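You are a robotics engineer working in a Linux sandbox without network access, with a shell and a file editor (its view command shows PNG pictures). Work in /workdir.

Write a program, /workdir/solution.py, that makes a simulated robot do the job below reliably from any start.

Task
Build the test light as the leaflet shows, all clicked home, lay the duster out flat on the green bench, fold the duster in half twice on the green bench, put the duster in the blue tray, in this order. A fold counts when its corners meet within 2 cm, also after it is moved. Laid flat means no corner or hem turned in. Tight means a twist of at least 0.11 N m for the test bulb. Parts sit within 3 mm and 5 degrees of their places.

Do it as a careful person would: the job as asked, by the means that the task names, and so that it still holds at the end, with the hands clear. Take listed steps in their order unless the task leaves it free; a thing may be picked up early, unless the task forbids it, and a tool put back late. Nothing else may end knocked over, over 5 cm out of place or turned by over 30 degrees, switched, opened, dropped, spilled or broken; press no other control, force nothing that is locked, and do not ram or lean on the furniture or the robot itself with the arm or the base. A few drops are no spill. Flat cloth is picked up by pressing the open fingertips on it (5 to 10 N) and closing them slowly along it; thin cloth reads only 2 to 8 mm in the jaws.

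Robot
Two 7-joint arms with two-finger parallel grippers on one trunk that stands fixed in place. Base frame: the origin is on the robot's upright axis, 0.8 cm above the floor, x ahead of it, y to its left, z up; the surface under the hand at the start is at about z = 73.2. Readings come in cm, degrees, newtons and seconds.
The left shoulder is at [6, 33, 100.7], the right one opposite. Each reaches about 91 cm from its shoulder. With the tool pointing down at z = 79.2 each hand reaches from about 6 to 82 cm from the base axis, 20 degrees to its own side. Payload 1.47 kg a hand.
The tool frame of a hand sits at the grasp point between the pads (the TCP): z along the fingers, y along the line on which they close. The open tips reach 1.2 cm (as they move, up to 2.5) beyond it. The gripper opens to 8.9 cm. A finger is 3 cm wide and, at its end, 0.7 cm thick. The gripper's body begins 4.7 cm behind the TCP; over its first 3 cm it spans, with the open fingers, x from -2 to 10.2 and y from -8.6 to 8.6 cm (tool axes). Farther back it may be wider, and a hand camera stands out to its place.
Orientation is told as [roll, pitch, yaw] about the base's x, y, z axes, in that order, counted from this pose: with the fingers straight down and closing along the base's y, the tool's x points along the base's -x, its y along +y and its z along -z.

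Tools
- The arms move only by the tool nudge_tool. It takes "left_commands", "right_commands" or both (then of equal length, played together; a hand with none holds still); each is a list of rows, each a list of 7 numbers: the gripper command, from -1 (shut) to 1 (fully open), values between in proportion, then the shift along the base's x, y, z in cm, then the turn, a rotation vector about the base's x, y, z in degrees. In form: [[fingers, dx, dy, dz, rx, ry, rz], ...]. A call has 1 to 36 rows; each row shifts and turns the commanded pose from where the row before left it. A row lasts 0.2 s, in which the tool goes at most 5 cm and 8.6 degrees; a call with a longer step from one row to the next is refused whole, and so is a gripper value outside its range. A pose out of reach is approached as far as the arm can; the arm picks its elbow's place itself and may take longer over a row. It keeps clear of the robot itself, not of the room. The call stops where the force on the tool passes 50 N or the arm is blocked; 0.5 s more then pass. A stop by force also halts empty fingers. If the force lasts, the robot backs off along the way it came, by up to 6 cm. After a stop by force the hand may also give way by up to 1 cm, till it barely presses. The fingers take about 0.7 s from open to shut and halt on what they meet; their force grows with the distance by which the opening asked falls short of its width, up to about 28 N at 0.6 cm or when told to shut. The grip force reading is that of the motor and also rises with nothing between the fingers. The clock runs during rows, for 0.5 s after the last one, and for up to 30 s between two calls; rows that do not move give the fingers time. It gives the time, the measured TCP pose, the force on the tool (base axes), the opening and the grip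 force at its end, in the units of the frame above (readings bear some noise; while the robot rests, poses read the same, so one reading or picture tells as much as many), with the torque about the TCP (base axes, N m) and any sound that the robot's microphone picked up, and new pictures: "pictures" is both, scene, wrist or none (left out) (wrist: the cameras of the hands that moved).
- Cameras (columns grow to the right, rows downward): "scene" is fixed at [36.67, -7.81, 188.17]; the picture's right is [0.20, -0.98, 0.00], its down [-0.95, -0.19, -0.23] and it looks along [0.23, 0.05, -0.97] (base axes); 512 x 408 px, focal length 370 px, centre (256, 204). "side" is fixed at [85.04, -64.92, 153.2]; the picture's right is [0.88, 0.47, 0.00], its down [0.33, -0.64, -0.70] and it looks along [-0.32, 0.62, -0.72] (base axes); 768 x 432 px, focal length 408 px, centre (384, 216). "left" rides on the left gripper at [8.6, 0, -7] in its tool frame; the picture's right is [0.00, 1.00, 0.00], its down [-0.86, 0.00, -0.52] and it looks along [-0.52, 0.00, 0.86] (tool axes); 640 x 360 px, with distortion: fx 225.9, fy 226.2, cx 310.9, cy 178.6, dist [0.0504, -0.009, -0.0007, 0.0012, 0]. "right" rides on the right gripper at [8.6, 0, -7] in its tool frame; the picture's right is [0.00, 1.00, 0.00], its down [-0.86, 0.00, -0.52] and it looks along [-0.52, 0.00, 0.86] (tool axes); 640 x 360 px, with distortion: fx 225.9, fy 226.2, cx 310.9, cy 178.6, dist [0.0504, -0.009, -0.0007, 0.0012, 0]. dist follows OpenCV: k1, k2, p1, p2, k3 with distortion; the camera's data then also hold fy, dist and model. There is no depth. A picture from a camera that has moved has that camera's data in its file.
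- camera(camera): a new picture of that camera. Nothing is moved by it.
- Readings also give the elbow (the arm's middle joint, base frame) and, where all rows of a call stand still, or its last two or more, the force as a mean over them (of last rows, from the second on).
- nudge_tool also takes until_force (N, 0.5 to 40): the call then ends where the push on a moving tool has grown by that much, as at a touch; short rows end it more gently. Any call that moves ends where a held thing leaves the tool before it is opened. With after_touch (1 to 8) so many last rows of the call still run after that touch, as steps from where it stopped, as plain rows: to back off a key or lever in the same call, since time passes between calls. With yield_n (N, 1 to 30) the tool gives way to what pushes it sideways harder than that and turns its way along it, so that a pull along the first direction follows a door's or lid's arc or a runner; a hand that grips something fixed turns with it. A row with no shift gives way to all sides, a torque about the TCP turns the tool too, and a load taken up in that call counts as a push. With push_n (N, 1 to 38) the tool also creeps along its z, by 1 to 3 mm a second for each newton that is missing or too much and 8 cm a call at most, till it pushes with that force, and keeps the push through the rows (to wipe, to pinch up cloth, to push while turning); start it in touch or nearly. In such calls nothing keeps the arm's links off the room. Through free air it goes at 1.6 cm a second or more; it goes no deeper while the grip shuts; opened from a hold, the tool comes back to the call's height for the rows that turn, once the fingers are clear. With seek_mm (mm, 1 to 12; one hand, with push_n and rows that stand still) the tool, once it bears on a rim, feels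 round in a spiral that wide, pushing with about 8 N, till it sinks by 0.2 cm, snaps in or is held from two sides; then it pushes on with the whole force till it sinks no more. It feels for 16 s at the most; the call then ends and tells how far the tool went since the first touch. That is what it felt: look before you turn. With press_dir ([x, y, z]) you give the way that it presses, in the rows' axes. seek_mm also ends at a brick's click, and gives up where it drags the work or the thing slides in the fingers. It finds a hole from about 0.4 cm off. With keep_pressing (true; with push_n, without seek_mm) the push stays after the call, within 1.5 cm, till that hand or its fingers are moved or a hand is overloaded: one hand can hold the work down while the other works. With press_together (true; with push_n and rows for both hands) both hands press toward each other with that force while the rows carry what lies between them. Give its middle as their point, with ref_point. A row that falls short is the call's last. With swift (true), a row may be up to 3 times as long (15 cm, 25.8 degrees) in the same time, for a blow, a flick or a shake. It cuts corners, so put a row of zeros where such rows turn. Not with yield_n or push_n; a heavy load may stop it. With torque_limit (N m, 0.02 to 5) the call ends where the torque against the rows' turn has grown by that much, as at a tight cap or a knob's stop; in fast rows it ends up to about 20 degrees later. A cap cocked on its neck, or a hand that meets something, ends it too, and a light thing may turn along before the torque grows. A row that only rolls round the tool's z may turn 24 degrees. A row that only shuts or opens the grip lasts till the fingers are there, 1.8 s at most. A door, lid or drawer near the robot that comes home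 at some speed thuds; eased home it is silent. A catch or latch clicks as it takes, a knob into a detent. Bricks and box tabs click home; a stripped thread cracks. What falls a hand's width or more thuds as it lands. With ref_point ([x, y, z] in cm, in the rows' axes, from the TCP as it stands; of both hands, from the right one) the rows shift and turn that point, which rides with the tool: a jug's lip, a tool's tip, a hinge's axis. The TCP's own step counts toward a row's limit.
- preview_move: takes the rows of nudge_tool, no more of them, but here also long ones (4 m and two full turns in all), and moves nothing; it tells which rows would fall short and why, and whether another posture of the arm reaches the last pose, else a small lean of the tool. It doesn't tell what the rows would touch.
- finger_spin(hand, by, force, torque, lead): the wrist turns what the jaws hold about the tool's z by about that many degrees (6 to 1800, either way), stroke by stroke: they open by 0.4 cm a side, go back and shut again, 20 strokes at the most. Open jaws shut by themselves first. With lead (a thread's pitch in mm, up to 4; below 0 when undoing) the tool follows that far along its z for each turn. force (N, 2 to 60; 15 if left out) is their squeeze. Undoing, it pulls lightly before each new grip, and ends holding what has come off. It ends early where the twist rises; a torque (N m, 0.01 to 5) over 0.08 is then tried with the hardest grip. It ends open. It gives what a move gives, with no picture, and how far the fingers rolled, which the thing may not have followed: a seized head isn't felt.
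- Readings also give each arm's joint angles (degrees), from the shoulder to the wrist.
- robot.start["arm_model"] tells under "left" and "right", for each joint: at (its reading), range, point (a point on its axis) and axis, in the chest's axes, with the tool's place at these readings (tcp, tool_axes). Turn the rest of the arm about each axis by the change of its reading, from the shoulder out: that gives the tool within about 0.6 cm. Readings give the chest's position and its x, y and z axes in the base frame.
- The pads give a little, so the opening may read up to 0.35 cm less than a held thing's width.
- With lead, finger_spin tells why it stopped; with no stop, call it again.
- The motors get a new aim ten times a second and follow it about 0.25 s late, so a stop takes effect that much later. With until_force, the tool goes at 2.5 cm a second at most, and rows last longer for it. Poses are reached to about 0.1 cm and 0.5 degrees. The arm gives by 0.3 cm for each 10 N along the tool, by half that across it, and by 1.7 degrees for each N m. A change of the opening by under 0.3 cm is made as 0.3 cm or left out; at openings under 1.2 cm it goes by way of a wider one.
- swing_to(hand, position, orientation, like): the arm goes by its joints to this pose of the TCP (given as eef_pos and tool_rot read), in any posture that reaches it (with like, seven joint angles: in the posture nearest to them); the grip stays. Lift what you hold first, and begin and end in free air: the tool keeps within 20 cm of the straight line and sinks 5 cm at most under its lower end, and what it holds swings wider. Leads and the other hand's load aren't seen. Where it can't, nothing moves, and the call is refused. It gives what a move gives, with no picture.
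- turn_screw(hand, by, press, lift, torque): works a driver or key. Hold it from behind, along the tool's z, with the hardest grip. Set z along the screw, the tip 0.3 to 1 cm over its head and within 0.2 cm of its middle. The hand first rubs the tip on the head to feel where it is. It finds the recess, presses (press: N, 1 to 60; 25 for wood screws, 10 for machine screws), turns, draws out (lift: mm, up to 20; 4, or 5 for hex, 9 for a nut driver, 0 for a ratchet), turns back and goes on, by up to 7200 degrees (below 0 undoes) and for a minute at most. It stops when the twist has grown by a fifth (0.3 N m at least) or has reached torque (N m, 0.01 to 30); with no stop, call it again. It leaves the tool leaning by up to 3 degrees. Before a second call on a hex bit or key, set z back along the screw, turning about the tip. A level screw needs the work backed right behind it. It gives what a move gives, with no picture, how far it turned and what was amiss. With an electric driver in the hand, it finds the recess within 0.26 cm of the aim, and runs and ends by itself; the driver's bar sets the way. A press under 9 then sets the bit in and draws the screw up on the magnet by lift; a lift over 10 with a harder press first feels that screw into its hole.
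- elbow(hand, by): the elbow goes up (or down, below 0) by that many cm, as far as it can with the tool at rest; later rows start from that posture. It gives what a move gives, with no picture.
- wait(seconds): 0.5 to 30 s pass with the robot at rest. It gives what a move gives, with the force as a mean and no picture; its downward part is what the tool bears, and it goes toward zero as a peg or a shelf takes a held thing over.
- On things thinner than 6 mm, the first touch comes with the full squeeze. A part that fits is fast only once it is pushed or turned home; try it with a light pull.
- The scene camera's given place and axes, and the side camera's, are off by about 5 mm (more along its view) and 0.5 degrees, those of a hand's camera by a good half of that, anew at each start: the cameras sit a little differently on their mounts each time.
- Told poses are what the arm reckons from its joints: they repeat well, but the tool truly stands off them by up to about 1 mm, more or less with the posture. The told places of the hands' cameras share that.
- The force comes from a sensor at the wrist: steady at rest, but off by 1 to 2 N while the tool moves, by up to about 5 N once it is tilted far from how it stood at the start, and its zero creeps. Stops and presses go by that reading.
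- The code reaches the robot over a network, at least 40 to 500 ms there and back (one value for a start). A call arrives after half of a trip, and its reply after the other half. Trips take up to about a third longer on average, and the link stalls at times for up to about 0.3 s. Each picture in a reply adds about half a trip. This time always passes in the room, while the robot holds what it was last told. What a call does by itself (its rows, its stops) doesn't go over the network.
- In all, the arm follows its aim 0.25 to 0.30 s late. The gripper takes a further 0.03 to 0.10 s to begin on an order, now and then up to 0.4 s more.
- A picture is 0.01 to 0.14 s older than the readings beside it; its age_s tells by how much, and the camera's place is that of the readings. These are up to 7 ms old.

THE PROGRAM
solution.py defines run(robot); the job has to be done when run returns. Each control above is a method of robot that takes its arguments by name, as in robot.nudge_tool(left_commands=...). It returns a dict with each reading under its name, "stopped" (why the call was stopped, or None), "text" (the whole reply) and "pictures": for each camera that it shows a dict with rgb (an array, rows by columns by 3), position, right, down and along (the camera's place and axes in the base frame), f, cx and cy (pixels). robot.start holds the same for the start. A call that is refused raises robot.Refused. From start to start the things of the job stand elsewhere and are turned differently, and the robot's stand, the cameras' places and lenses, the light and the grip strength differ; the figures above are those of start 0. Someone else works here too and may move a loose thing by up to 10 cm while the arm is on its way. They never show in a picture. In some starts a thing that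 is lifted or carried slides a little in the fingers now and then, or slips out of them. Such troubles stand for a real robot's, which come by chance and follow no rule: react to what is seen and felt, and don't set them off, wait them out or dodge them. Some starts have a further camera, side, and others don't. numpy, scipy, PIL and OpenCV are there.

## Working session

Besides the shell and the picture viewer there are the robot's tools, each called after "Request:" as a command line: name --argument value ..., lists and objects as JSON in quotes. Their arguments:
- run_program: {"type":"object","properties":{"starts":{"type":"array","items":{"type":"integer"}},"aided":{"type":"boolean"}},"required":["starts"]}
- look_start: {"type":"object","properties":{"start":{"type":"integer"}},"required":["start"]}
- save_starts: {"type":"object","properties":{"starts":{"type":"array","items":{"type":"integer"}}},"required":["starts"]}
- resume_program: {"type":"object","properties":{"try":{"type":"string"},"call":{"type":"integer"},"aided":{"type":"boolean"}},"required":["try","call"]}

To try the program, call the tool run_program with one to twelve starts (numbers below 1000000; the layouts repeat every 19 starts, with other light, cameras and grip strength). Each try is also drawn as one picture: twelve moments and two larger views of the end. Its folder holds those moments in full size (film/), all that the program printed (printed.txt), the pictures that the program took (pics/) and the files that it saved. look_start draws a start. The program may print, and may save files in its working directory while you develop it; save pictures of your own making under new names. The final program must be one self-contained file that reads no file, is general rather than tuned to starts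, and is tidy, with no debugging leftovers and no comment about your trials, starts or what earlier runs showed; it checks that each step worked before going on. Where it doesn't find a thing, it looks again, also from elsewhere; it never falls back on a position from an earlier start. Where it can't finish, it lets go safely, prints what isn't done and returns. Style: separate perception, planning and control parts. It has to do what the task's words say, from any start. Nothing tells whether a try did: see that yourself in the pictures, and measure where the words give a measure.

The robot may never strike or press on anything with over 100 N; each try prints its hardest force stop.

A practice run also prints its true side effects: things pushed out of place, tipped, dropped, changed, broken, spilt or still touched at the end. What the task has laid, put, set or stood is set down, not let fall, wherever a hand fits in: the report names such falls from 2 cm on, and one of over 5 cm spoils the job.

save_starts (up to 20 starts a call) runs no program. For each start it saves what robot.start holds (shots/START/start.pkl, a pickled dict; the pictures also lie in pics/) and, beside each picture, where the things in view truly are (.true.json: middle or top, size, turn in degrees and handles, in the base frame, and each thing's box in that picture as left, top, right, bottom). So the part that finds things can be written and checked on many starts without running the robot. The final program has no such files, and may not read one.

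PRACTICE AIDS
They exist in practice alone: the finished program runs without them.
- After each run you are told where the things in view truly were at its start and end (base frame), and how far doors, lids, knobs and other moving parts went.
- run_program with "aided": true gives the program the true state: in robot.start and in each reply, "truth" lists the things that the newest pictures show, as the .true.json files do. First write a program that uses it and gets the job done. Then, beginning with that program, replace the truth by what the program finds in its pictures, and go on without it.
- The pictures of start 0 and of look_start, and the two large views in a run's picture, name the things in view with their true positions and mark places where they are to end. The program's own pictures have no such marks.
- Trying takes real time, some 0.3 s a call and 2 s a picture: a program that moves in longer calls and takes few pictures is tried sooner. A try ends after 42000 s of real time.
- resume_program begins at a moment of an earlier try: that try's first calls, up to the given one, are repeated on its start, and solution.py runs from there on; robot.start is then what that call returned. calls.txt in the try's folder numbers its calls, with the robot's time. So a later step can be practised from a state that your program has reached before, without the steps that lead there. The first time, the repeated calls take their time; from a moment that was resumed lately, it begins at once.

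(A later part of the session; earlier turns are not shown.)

View /workdir/view/b.png

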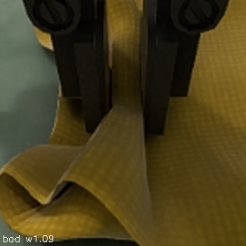

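View /workdir/view/a.png

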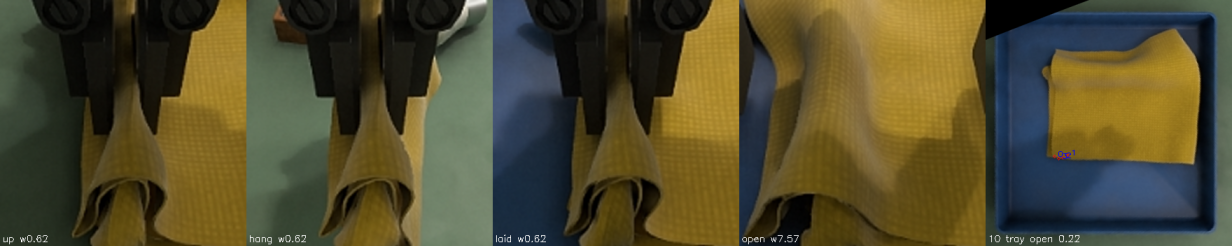

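```bash
cd /workdir
cat > dev/e7.py <<'E'
def run(robot):
    L,l,r,F=rig(robot)
    try:
        l.view(); NL,NR,FL,FR=sorted_corners(F); slide(l,FR+[-1,1],[3,-3],push=4,step=2,z=.4)
        l.view(); NL,NR,FL,FR=sorted_corners(F); along=unit(FL+FR-NL-NR); across=unit(NL-NR+FL-FR)
        midfold(L,(l,r),F,[(NL+FL)/2-across*2.4,(NR+FR)/2+across*2.4],-along,[bearing(across)]*2,w=5.5,hang=11.2,lean=0)
        park(r); c=corners(F).mean(0)[:2]-along*6; survey(l,c,'fold1',H=32,half=17)
        peek(l,[c[0],c[1]-10,0],-90,25,20,'right end',110)
    except Exception as e: log('EXC',repr(e))
E
./build.sh dev/ch.py dev/e7.py; cat dev/e2.py; cat dev/e1.py
```

```text
def run(robot):
    fix_start(robot)
    L=Link(robot); T=shot_truth(start_id()); F=true_frame(T); TRUTH.update(T)
    l,r=Hand(L,'left'),Hand(L,'right'); l.frame=r.frame=F
    pos=lambda n:apply(inverse(F),TRUTH[n]['centre'])
    def rep(tag,n,x=None,pic=True):
        x=x or L.reading
        if pic: v=(l if n in('skirt ring','test bulb') else r).view(); keep(v,tag,c=pos(n))
        log(_N[0],tag,n.split()[-1],pos(n),TRUTH[n]['yaw'],TRUTH[n]['tilt'],'tip',r.pose[:3,3]+r.pose[:3,2]*tip_reach(r.opening),'w',r.opening,'F',r.read('wrist_force'),extra(x))
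    tipp=lambda p,R,w:pose_of(np.array(p,float)-R[:,2]*tip_reach(w),R)
    def pick(P,w): r.move(pose_of(at_height(r.aim[:3,3],18),r.aim[:3,:3])); r.swing(raised(P,15)); r.move(raised(P,3),opening=min(w+1.6,8.88)); r.move(P,step=1,until_force=6); r.fingers(w+.5,0,0)
    def press(n,seat,top,w,R):
        r.move(tipp([*seat,top+.5],R,w)); r.fingers(w,w); r.move(tipp([*seat,top+.1],R,w))
        if n=='fuse bridge': x=r.fingers(*[w]*10,push_n=37,yield_n=2); rep('yield',n,x)
        else:
            for f in (10,18,26,32,37):
                d=r.read('wrist_force')*[.015,.015,0]
                x=r.play([[-1,*map(float,d),0,0,0]]+[[-1,0,0,0,0,0,0]]*5,push_n=f); rep('press',n,x,False)
        r.move(raised(r.pose,4)); rep('left',n)
    def insert(n,seat,R,w,h,rim,top):
        P=tipp([*seat,rim+h+0.4],R,w); r.move(pose_of(at_height(r.pose[:3,3],17),r.aim[:3,:3]),pose_of(at_height(P[:3,3],17),R),raised(P,1)); r.move(P,step=1,until_force=5); rep('over',n)
        x=r.move(raised(P,-2),step=.2,until_force=3); rep('touch',n,x)
        if pos(n)[2]>top/2+1.1+.3: x=r.fingers(0,0,0,push_n=10,seek_mm=4); rep('seek',n,x)
        r.fingers(w+.8,w+.8); press(n,seat,top+.2,0,R)
    R=attitude(0)
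    n='test bulb'; r.fingers(5.6,5.6); rep('open',n)
    for i in range(6):
        x=L.call('finger_spin',hand='right',by=360,lead=3,torque=0.15); rep('spin',n,x)
        log(pos('bulb holder'),TRUTH['bulb holder']['yaw'])
        if x['stopped'] and 'come off' not in x['stopped']: break
        r.fingers(5.6,5.6)
    r.fingers(7,7)
    n='switch module'; pick(tipp(at_height(pos(n),.9),attitude(-83),4),4); insert(n,(0,-.5),attitude(-90),4,.9,2.8,4.5)
    def stand(n,az,L_,w,S,az2):
        c=pos(n); d=heading(az); a=57; R1=attitude(az,d*a); corner=np.r_[c[:2]-d*(L_/2-.4),.1]; P=tipp(corner+R1[:,0]*1.55,R1,w); pick(P,w); rep('tiltpick',n)
        R2=attitude(az2,-heading(az2)*(90-a)); M=R2@R1.T; Q=pose_of(np.r_[S,L_/2]+M@(P[:3,3]-c),R2)
        r.move(raised(P,14),raised(Q,14),raised(Q,.7)); rep('above',n); x=r.move(raised(Q,-.5),step=.15,until_force=2); rep('touch',n,x); r.fingers(w+.4,w+1.5,w+1.5); r.move(raised(Q,3)); rep('stood',n)
    n='fuse bridge'; stand(n,-10-90,2.2,3.6,(-14,0),-90)
    pick(tipp(at_height(pos(n),.9),attitude(0-90),1.4),1.4); insert(n,(2.1,-5.9),attitude(-90),1.4,.9,2.8,4.4)
    n='probe terminal'; c=pos(n); pick(tipp(at_height(c,.15),attitude(-100),1.4),1.4); Q=tipp([-14,0,.17],attitude(0),1.4); r.move(raised(r.aim,14),raised(Q,14),Q); r.fingers(3,3); rep('laid',n)
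    stand(n,0,2.2,1.4,(-14,0),0)
    pick(tipp(at_height(pos(n),1.0),attitude(-90),1.4),1.4); insert(n,(-2,-7),attitude(-90),1.4,1.0,2.9,4.4)
def run(robot):
    L=Link(robot); T=shot_truth(start_id()); F=true_frame(T)
    l,r=Hand(L,'left'),Hand(L,'right'); l.frame=r.frame=F
    def sw(h,p):
        t=time.time(); c=L.reading['clock']; h.swing(p); log('swing',h.side,h.arm.solve((F@p)[None])[0][0],h.read('joint angles'),h.pose[:3,3]-p[:3,3],L.reading['clock']-c,time.time()-t)
    G=pose_of([-12,16,17],attitude(0))
    sw(r,pose_of([-20,-20,28],attitude(40))); sw(l,G)
    # right camera looks level at the left fingers
    R=attitude(40,heading(40)*121.2)
    R=attitude(-95,heading(85)*45)
    P=pose_of(G[:3,3]+[*(-heading(85)*19),1]-R@r.mount[:3,3],R); log(r.arm.solve((F@P)[None]))
    sw(r,P)
    for az,ws in ((85,(8.88,4.4,1.5,0)),(-5,(0,8.88))):
        l.move(pose_of(G[:3,3],attitude(az))); log('yaw',l.read('joint angles'))
        for w in ws:
            l.fingers(w,w,w); keep(r.view(),'grip',other=l.pose,w=l.opening)
    log('before roll',l.read('joint angles'))
    l.play([[1,0,0,0,0,0,20]]*4); log('roll',l.read('joint angles'))
    # commanded or measured?
    p0=l.pose[:3,3]; tot=np.zeros(3)
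    for d in ([0,3,1],[0,0,0],[0,0,0],[2,0,0],[0,0,0],[0.05,0,0],[0.05,0,0],[0.05,0,0],[0.05,0,0],[0,0,-3],[0,0,0],[0,0,0]):
        l.play([l.row(np.eye(4),pose_of(d))]); tot+=d; log(d,l.pose[:3,3]-p0-tot)
    L.call('wait',seconds=1); log('wait',l.pose[:3,3]-p0-tot)
    l.move(shifted(l.pose,[0,12,0])); a=l.pose@l.mount; pic=L.call('camera',camera='left')['pictures']['left']; log('settle',(inverse(F)@View.told_pose(pic))[:3,3]-a[:3,3])
    log(L.call('elbow',hand='left',by=10)['text']); 
    sw(l,pose_of([-18,45,28],attitude(0)))
    sw(r,pose_of([-5,-10,20],attitude(0)))
    for name,azs in (('pilot neon',(20,110)),('probe terminal',(-100,80,170)),('fuse bridge',(80,-100,170)),('switch module',(-90,170)),('bulb holder',(170,)),('test bulb',(160,)),('skirt ring',(150,))):
        c=apply(inverse(F),T[name]['centre']); log(name,c)
        for az in azs:
            R=attitude(az,-heading(az)*18); h=7 if name in('bulb holder','test bulb','switch module') else 4.3
            P=pose_of(np.r_[c[:2]-heading(az)*3,h+1.2],R); ok=r.arm.solve((F@P)[None])[1][0]; log(az,ok)
            if not ok:
                R=attitude(az); P=pose_of(np.r_[c[:2],h+1.2],R)
                if not r.arm.solve((F@P)[None])[1][0]: continue
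            sw(r,raised(P,8)); r.move(P); L.call('wait',seconds=.5); keep(r.view(),name.split()[-1],c=c); r.move(raised(P,8))
```

Request:
resume_program --try "039_start10" --call 77 --aided true

```text
start 10: the program ran to its end; ended at 214 s after 28 calls; force stops 0; side effects: none; picture: runs/057_start10/film.png
truly, at the start (base frame, cm): skirt ring middle [42.9, -14.4, 73.9], turned -165.0 degrees; bulb holder middle [73.3, -5.7, 75.0], turned 55.0 degrees; test bulb middle [46.6, 0.5, 75.0], turned 160.0 degrees; switch module middle [69.5, -13.2, 74.2], turned 115.0 degrees; fuse bridge middle [62.4, 3.1, 73.7], turned 36.0 degrees; pilot neon middle [49.5, -9.0, 73.7], turned 156.0 degrees; probe terminal middle [60.5, -23.7, 73.7], turned 92.0 degrees; duster middle [54.9, 20.9, 74.7], its own corners [[49.1, 29.4, 73.1], [50.1, 19.6, 73.2], [55.7, 14.1, 75.4], [60.2, 25.5, 73.1]], 30% lying open; green bench top [65.2, -29.4, 73.0], turned -98.0 degrees; blue tray top [61.2, 45.5, 73.4], turned -98.0 degrees; solder reel middle [50.1, -39.3, 77.4], turned -98.0 degrees; folded beige shorts middle [46.5, -41.3, 75.4], turned -97.0 degrees; folded beige shorts middle [44.5, -42.5, 73.8], turned -100.0 degrees; leaflet middle [89.4, -8.0, 86.3], turned -93.0 degrees; red tape middle [42.4, -46.7, 77.2], turned -98.0 degrees; dish middle [67.5, -47.9, 74.1], turned -98.0 degrees
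truly, at the end (base frame, cm): skirt ring middle [42.9, -14.4, 73.9], turned -165.0 degrees; bulb holder middle [73.3, -5.7, 75.0], turned 55.0 degrees; test bulb middle [48.5, -1.4, 75.0], turned -60.0 degrees; switch module middle [69.5, -13.2, 74.2], turned 115.0 degrees; fuse bridge middle [74.4, 3.5, 73.7], turned 70.0 degrees; pilot neon middle [49.5, -9.0, 73.7], turned 156.0 degrees; probe terminal middle [60.5, -23.7, 73.7], turned 92.0 degrees; duster middle [52.6, 18.5, 73.2], its own corners [[58.8, 32.3, 73.1], [57.4, 4.7, 73.1], [58.0, 3.7, 73.4], [61.2, 31.1, 73.1]], 52% lying open; green bench top [65.2, -29.4, 73.0], turned -98.0 degrees; blue tray top [61.2, 45.5, 73.4], turned -98.0 degrees; red tape middle [42.4, -46.7, 77.2], turned -98.0 degrees; solder reel middle [50.1, -39.3, 77.4], turned -98.0 degrees; folded beige shorts middle [46.5, -41.3, 75.4], turned -97.0 degrees; folded beige shorts middle [44.5, -42.5, 73.8], turned -100.0 degrees; dish middle [67.5, -47.9, 74.1], turned -98.0 degrees; leaflet middle [89.4, -8.0, 86.3], turned -93.0 degrees
```

```bash
cd /workdir && ./last.sh 0.7
```

```text
  13 slide [ 3.05 -2.98 -0.33] [-0.6  0.7  3.9] 8 None
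  64 pinch [(0.23, np.float64(5.9)), (0.23, np.float64(6.0))]
  74 up 0.23 [[-14.2, 40.6, 0.1], [-11.8, 13.1, 0.3], [9.5, 14.0, 0.3], [8.4, 41.6, 0.1]]
  90 hang [[1.2, 41.8, 1.9], [4.0, 14.5, 1.7], [6.1, 13.9, 1.9], [1.6, 40.8, 0.3]]
 115 laid 0.23 [[-2.5, 41.9, 0.1], [-0.1, 14.4, 0.1], [0.7, 13.5, 0.4], [-0.0, 41.1, 0.1]]
 125 open 3.0 [[-2.5, 41.9, 0.1], [-0.1, 14.4, 0.1], [0.7, 13.5, 0.4], [0.0, 41.0, 0.1]]
 132 fold1 t210 0.52 [[-2.5, 41.9, 0.1], [-0.1, 14.4, 0.1], [0.7, 13.5, 0.4], [0.0, 41.0, 0.1]]
105 213.2 s camera
```

View /workdir/view/a.png

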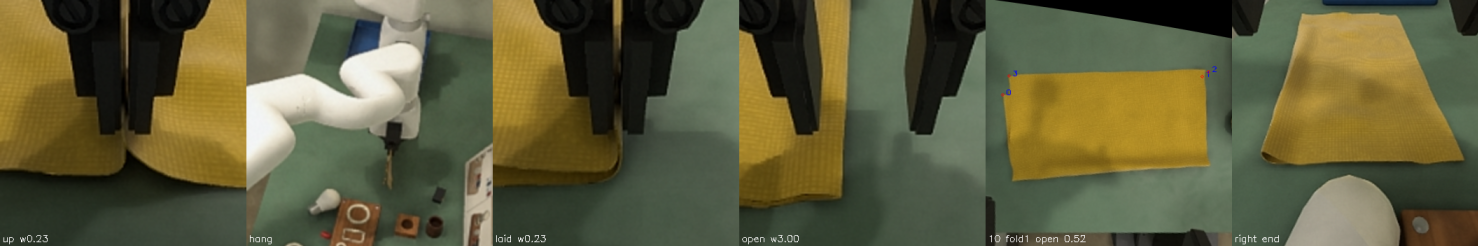

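```bash
cd /workdir
tail -1 runs/031_start0/calls.txt; cat > dev/e2.py <<'E'
def run(robot):
    L,l,r,F=rig(robot)
    pos=lambda n:apply(inverse(F),TRUTH[n]['centre'])
    def rep(tag,n,x=None,pic=False):
        x=x or L.reading; v=r.view()
        if pic: keep(v,tag); save_top(cv2.resize(v.rgb[::-1,::-1,::-1][80:230,254:404],(352,352),interpolation=cv2.INTER_CUBIC),tag)
        log(tag,n.split()[0],pos(n),TRUTH[n]['yaw'],TRUTH[n]['tilt'],'tipz %.2f'%(r.pose[:3,3]+r.pose[:3,2]*tip_reach(r.opening))[2],'w',r.opening,'Fz',r.read('wrist_force')[2],heard(x))
    def pick(P,w): r.move(pose_of(at_height(r.aim[:3,3],17),r.aim[:3,:3])); r.swing(raised(P,15)); r.move(raised(P,3),opening=min(w+1.6,8.88)); r.move(P,step=1,until_force=6); r.fingers(w+.5,0,0)
    def insert(n,seat,R,w,h,rim,top):
        P=tipp([*seat,rim+h+0.4],R,w); r.move(pose_of(at_height(r.pose[:3,3],12),r.aim[:3,:3]),pose_of(at_height(P[:3,3],12),R),raised(P,1)); r.move(P,step=1,until_force=5); rep('over',n,pic=True)
        x=r.move(raised(P,-2),step=.2,until_force=3); rep('touch',n,x)
        if pos(n)[2]>top/2+1.1+.3: x=r.fingers(0,0,0,push_n=10,seek_mm=4); rep('seek',n,x)
        r.fingers(w+.8,w+.8); r.move(tipp([*seat,top+.7],R,0)); r.fingers(0,0); r.move(tipp([*seat,top-.5],R,0),step=.2,until_force=3); rep('on',n)
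        rep('bear',n,bear(r,36)); bear(r,2); r.move(raised(r.pose,3)); rep('left',n,pic=True)
    def stand(n,az,L_,w,S,az2):
        c=pos(n); d=heading(az); a=57; R1=attitude(az,d*a); corner=np.r_[c[:2]-d*(L_/2-.4),.1]; P=tipp(corner+R1[:,0]*1.55,R1,w); pick(P,w); rep('tiltpick',n,pic=True)
        R2=attitude(az2,-heading(az2)*(90-a)); M=R2@R1.T; Q=pose_of(np.r_[S,L_/2]+M@(P[:3,3]-c),R2)
        r.move(raised(P,14),raised(Q,14),raised(Q,.7)); x=r.move(raised(Q,-.5),step=.15,until_force=2); rep('touch',n,x); r.fingers(w+.4,w+1.5,w+1.5); r.move(raised(Q,3)); rep('stood',n,pic=True)
    def stage(n,az,w):
        c=pos(n); pick(tipp(at_height(c,.15),attitude(az),w),w); Q=tipp([-14,-4,.17],attitude(40),w); r.move(raised(r.aim,14),raised(Q,14),Q); r.fingers(w+1.5,w+1.5); rep('laid',n)
    try:
        r.view()
        n='switch module'; pick(tipp(at_height(pos(n),.9),attitude(-83),4),4); insert(n,(0,-.24),attitude(-90),4,.9,2.8,4.5)
        n='fuse bridge'; stage(n,-100,3.6); stand(n,40,2.2,3.6,(-14,-4),-70)
        pick(tipp(at_height(pos(n),.9),attitude(20),1.4),1.4); insert(n,(2.1,-5.8),attitude(-90),1.4,.9,2.8,4.4)
        n='probe terminal'; stage(n,-100,1.4); stand(n,40,2.2,1.4,(-14,-4),-70)
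        pick(tipp(at_height(pos(n),1.0),attitude(-90),1.4),1.4); insert(n,(-2,-6.9),attitude(-90),1.4,1.0,2.9,4.4)
    except Exception as e: log('EXC',repr(e))
E
./build.sh dev/ch.py dev/e3h.py dev/e2.py
```

```text
215 260.6 s camera
```

Request:
resume_program --try "031_start0" --call 215 --aided true

```text
start 0: the program ran to its end; ended at 392 s after 85 calls; force stops 1, the hardest at 50 N; side effects: none; picture: runs/058_start0/film.png
truly, at the start (base frame, cm): skirt ring middle [49.9, 7.2, 74.1], turned -20.0 degrees; bulb holder middle [47.7, -13.7, 75.2], turned -111.0 degrees; test bulb middle [46.7, -5.9, 75.1], turned -150.0 degrees; switch module middle [41.1, -17.2, 74.4], turned -87.0 degrees; fuse bridge middle [73.8, -14.7, 73.9], turned 166.0 degrees; pilot neon middle [56.5, 2.7, 73.9], turned -66.0 degrees; probe terminal middle [74.8, -7.2, 73.9], turned -104.0 degrees; duster middle [63.7, 20.2, 75.1], its own corners [[54.6, 23.7, 73.3], [59.8, 17.1, 73.3], [67.5, 6.4, 74.4], [69.7, 28.3, 73.3]], 32% lying open; green bench top [69.8, -27.5, 73.2], turned -94.0 degrees; blue tray top [60.3, 47.0, 73.6], turned -94.0 degrees; solder reel middle [55.4, -38.4, 77.5], turned -94.0 degrees; folded beige shorts middle [52.0, -40.7, 75.6], turned -93.0 degrees; folded beige shorts middle [50.0, -42.1, 74.0], turned -96.0 degrees; red tape middle [48.3, -46.4, 77.4], turned -94.0 degrees
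truly, at the end (base frame, cm): skirt ring middle [59.2, -2.9, 78.1], turned -78.0 degrees; bulb holder middle [59.1, -2.9, 77.4], turned 104.0 degrees; test bulb middle [59.1, -2.9, 81.2], turned 160.0 degrees; switch module middle [58.7, -8.6, 76.6], turned -95.0 degrees; fuse bridge middle [60.3, -14.0, 76.5], turned 86.0 degrees; pilot neon middle [56.5, 2.7, 73.9], turned -66.0 degrees; probe terminal middle [74.8, -7.2, 73.9], turned -104.0 degrees; duster middle [63.7, 20.2, 75.1], its own corners [[54.6, 23.7, 73.3], [59.8, 17.1, 73.3], [67.5, 6.4, 74.4], [69.7, 28.3, 73.3]], 32% lying open; green bench top [69.8, -27.5, 73.2], turned -94.0 degrees; blue tray top [60.3, 47.0, 73.6], turned -94.0 degrees; solder reel middle [55.4, -38.4, 77.5], turned -94.0 degrees; folded beige shorts middle [52.0, -40.7, 75.6], turned -93.0 degrees; folded beige shorts middle [50.0, -42.1, 74.0], turned -96.0 degrees; blue tray middle [60.3, 47.0, 74.6], turned -94.0 degrees; leaflet middle [93.1, -8.1, 86.5], turned -97.0 degrees; red tape middle [48.3, -46.4, 77.4], turned -94.0 degrees
```

```bash
cd /workdir && ./last.sh 0.55
```

```text
 324 over switch [-0.   -0.24  4.4 ] -94.0 0 tipz 4.16 w 4.0 Fz -0.7 
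 327 touch switch [-0.   -0.24  3.8 ] -94.0 0 tipz 3.51 w 4.0 Fz -0.5 
 340 seek switch [-0.1  -0.25  3.5 ] -95.0 2 tipz 3.27 w 4.0 Fz 0.6 
 346 on switch [-0.   -0.24  3.5 ] -95.0 0 tipz 4.58 w 0.0 Fz 0.0 
 355 bear switch [-0.   -0.24  3.4 ] -95.0 0 tipz 4.41 w 0.0 Fz 35.0 heard: snap
 362 left switch [-0.   -0.24  3.4 ] -95.0 0 tipz 7.18 w 0.0 Fz -0.4 
 381 laid fuse [-14.08  -3.93   0.7 ] -54.0 90 tipz 0.66 w 5.08 Fz -0.6 
 389 tiltpick fuse [-14.08  -3.93   0.7 ] -54.0 90 tipz 1.45 w 3.6 Fz -0.1 
 400 touch fuse [-13.96  -4.12   1.2 ] -164.0 2 tipz 1.11 w 3.6 Fz 0.1 
 403 stood fuse [-13.97  -4.02   1.1 ] -164.0 0 tipz 4.09 w 5.08 Fz -0.6 
 417 over fuse [ 2.1  -5.91  4.1 ] 86.0 0 tipz 4.03 w 1.4 Fz -0.9 
 419 touch fuse [ 2.2 -5.9  3.9] 86.0 0 tipz 3.90 w 1.4 Fz -0.2 
 441 seek fuse [ 1.87 -5.52  3.5 ] 86.0 2 tipz 3.43 w 1.4 Fz 1.7 
 446 on fuse [ 1.97 -5.52  3.5 ] 86.0 0 tipz 4.47 w 0.0 Fz 0.0 
 454 bear fuse [ 1.97 -5.52  3.3 ] 86.0 0 tipz 4.36 w 0.0 Fz 36.0 heard: snap
 461 left fuse [ 1.97 -5.52  3.3 ] 86.0 0 tipz 7.17 w 0.0 Fz -0.6 
 462    # 81 swing_to was refused: it found no way there; nothing moved
 462 EXC Mishap('swing_to was refused: it found no way there; nothing moved')
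299 391.5 s nudge_tool
```

View /workdir/view/a.png

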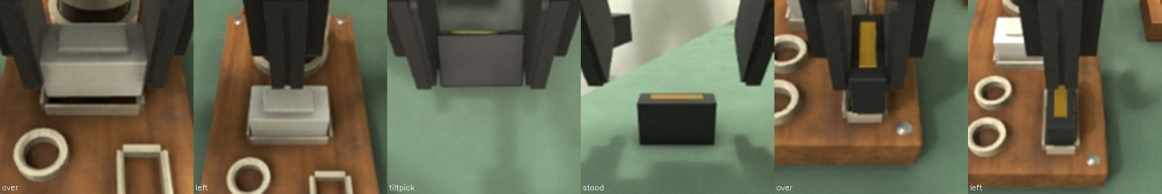

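```bash
cd /workdir
python - <<'E'
import sys; sys.path.insert(0,'dev')
from lib import *
N=['bulb holder','skirt ring','test bulb','switch module','fuse bridge','probe terminal','pilot neon']
for n in N+['solder reel','folded beige shorts']: print({k:v for k,v in shot_truth(0)[n].items() if k not in('box','centre')})
for i in range(19):
    T=shot_truth(i); F=true_frame(T)
    print(i,' | '.join('%3.0f %3.0f t%-3d'%(*apply(inverse(F),T[n]['centre'])[:2],T[n].get('tilt',-1)) if n in T else '     ?      ' for n in N))
E
cat dev/mont.py; python -c "
import pickle; d=pickle.load(open('/workdir/shots/3/start.pkl','rb')); print(list(d)); print(d.get('text','')[:300])"
```

```text
{'name': 'bulb holder', 'size': [3.8, 3.8, 4.0], 'yaw': -111.0, 'tilt': 0, 'foot_top_z': [73.2, 77.2]}
{'name': 'skirt ring', 'size': [4.6, 4.6, 1.8], 'yaw': -20.0, 'tilt': 0, 'foot_top_z': [73.2, 75.0]}
{'name': 'test bulb', 'size': [4.5, 4.5, 7.8], 'yaw': -150.0, 'tilt': 80, 'foot_top_z': [71.3, 79.0]}
{'name': 'switch module', 'size': [2.2, 4.0, 2.3], 'yaw': -87.0, 'tilt': 0, 'foot_top_z': [73.2, 75.5]}
{'name': 'fuse bridge', 'size': [3.6, 1.4, 2.2], 'yaw': 166.0, 'tilt': 90, 'foot_top_z': [73.2, 74.6]}
{'name': 'probe terminal', 'size': [1.4, 1.4, 2.2], 'yaw': -104.0, 'tilt': 90, 'foot_top_z': [73.2, 74.6]}
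{'name': 'pilot neon', 'size': [1.4, 1.4, 2.1], 'yaw': -66.0, 'tilt': 90, 'foot_top_z': [73.2, 74.6]}
{'name': 'solder reel', 'size': [4.4, 4.4, 2.2], 'yaw': -94.0, 'tilt': 0, 'foot_top_z': [76.4, 78.6]}
{'name': 'folded beige shorts', 'size': [31.7, 27.8, 1.6], 'yaw': -96.0, 'tilt': 0, 'foot_top_z': [72.9, 75.0]}
0 -11  -6 t0   | -10  15 t0   | -12   2 t80  | -17 -10 t0   |  15  -5 t90  |  16   2 t90  |  -3  11 t90 
1  -9 -11 t0   | -15   9 t0   |  16   2 t80  | -11  -2 t0   |  14 -17 t90  |  21 -15 t90  |   5  13 t90 
2 -12  17 t0   | -15  -8 t0   | -16   8 t80  |   1  11 t0   |  -5  13 t90  |   9  16 t90  |  19  -3 t90 
3  -9  19 t0   | -10 -12 t0   |   4  12 t80  |  -6   8 t0   | -14  -4 t90  |  15 -18 t90  | -18   1 t90 
4 -11  17 t0   | -16 -11 t0   |  13  19 t80  |  -8  -9 t0   | -14   2 t90  |   5   1 t90  | -15   7 t90 
5 -17   3 t0   | -11  -5 t0   | -13  12 t80  |  11   0 t0   |   9  20 t90  |  12 -12 t90  | -10   2 t90 
6 -14   8 t0   |  -7   6 t0   |  18  11 t80  | -14 -12 t0   |   8  11 t90  | -19  -8 t90  |  -6  20 t90 
7 -14   7 t0   | -12  14 t0   |   7   9 t80  |  -8   4 t0   |  15  -8 t90  |   8  -5 t90  |   6 -14 t90 
8 -14 -11 t0   | -11  14 t0   |   6   4 t80  | -11  -1 t0   |  19  -4 t90  |  11  13 t90  |  20 -21 t90 
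9 -17  -8 t0   | -10   2 t0   |  12  -0 t80  | -16  15 t0   |  16   9 t90  |  17 -13 t90  |   8 -13 t90 
10  17   6 t0   | -12  -7 t0   | -10   9 t80  |  14  -2 t0   |   5  13 t90  |   7 -13 t90  |  -6  -0 t90 
11  -9  12 t0   | -14  -8 t0   | -18   9 t80  |  21 -14 t0   |  13 -12 t90  | -10  -3 t90  |  16  -6 t90 
12   6  -5 t0   | -17 -11 t0   |  15  -6 t80  |  -7  -6 t0   |   5  14 t90  | -13  10 t90  |  17   4 t90 
13 -13  -6 t0   | -12  18 t0   |  10 -11 t80  | -16   3 t0   |  18  14 t90  |  -7  -4 t90  |   6  11 t90 
14   9  15 t0   | -17  -3 t0   |  16   3 t80  | -10   0 t0   |  17  10 t90  |  13  -8 t90  |   5 -12 t90 
15 -10  -9 t0   | -17 -11 t0   |  14  -8 t80  | -18   9 t0   |  12  12 t90  |  18  16 t90  |  -6   6 t90 
16   6  13 t0   | -17  -7 t0   |  -9   5 t80  | -11  23 t0   |  -4  12 t90  |  18   5 t90  |  17  12 t90 
17 -16   2 t0   | -13  -9 t0   |   6   6 t0   | -11  -2 t0   |  11  13 t90  | -13   7 t90  | -11  11 t90 
18  -1  12 t0   | -17  -6 t0   |  12  -2 t80  |  -7  13 t0   | -17   9 t90  |   8 -13 t90  | -10  -0 t90 
import cv2, numpy as np, sys
def mont(ims, cols, scale=1.0, labels=None):
    h=max(i.shape[0] for i in ims); w=max(i.shape[1] for i in ims)
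    rows=(len(ims)+cols-1)//cols
    out=np.zeros((rows*h,cols*w,3),np.uint8)
    for k,i in enumerate(ims):
        if i.ndim==2: i=cv2.cvtColor(i,cv2.COLOR_GRAY2BGR)
        r,c=divmod(k,cols); out[r*h:r*h+i.shape[0],c*w:c*w+i.shape[1]]=i
        if labels: cv2.putText(out,str(labels[k]),(c*w+4,r*h+16),0,0.55,(0,0,255),2)
    if scale!=1: out=cv2.resize(out,None,fx=scale,fy=scale,interpolation=cv2.INTER_CUBIC if scale>1 else cv2.INTER_AREA)
    return out
if __name__=='__main__':
    out=sys.argv[1]; cols=int(sys.argv[2]); sc=float(sys.argv[3]); fs=sys.argv[4:]
    cv2.imwrite(out,mont([cv2.imread(f) for f in fs],cols,sc,[f[-28:] for f in fs]))
['stopped', 'text', 'clock', 'left_eef_pos', 'left_tool_rot', 'left_wrist_force', 'left_ft_torque', 'left_gripper_width', 'left_grasp_force', 'left_joint angles', 'left_elbow', 'right_eef_pos', 'right_tool_rot', 'right_wrist_force', 'right_ft_torque', 'right_gripper_width', 'right_grasp_force', 'right_joint angles', 'right_elbow', 'chest position', 'chest axes', 'pictures', 'arm_model']
clock: 0.0
left_eef_pos: [42.32, 18.76, 107.7]
left_tool_rot: [0.0, 0.0, 0.0]
left_wrist_force: [0.0, 0.0, 0.0]
left_ft_torque: [0.0, 0.0, 0.0]
left_gripper_width: 8.88
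left_grasp_force: 0.0
left_joint angles: [72.7, -24.4, -41.1, 115.9, -15.9, 83.2, -143.8]
left_elbow: [6.81, 42.2, 129.01]
right_ee
```

```bash
cd /workdir && python - <<'E'
import sys; sys.path.insert(0,'dev')
from lib import *
from mont import mont
ims=[]
for i in (0,1,3,7,8,9,12,16,1903):
    T=shot_truth(i); F=true_frame(T); d=pickle.load(open(f'shots/{i}/start.pkl','rb'))
    for c in('scene','right'):
        p=d['pictures'][c]; v=View(p,inverse(F)@View.told_pose(p))
        ims.append(v.sample(v.rgb,at_height(grid([-30,-40],[50,75],.36),0))[::-1,::-1,::-1].copy())
cv2.imwrite('view/a.png',mont(ims,6,1))
E
```

```text
(no output)
```

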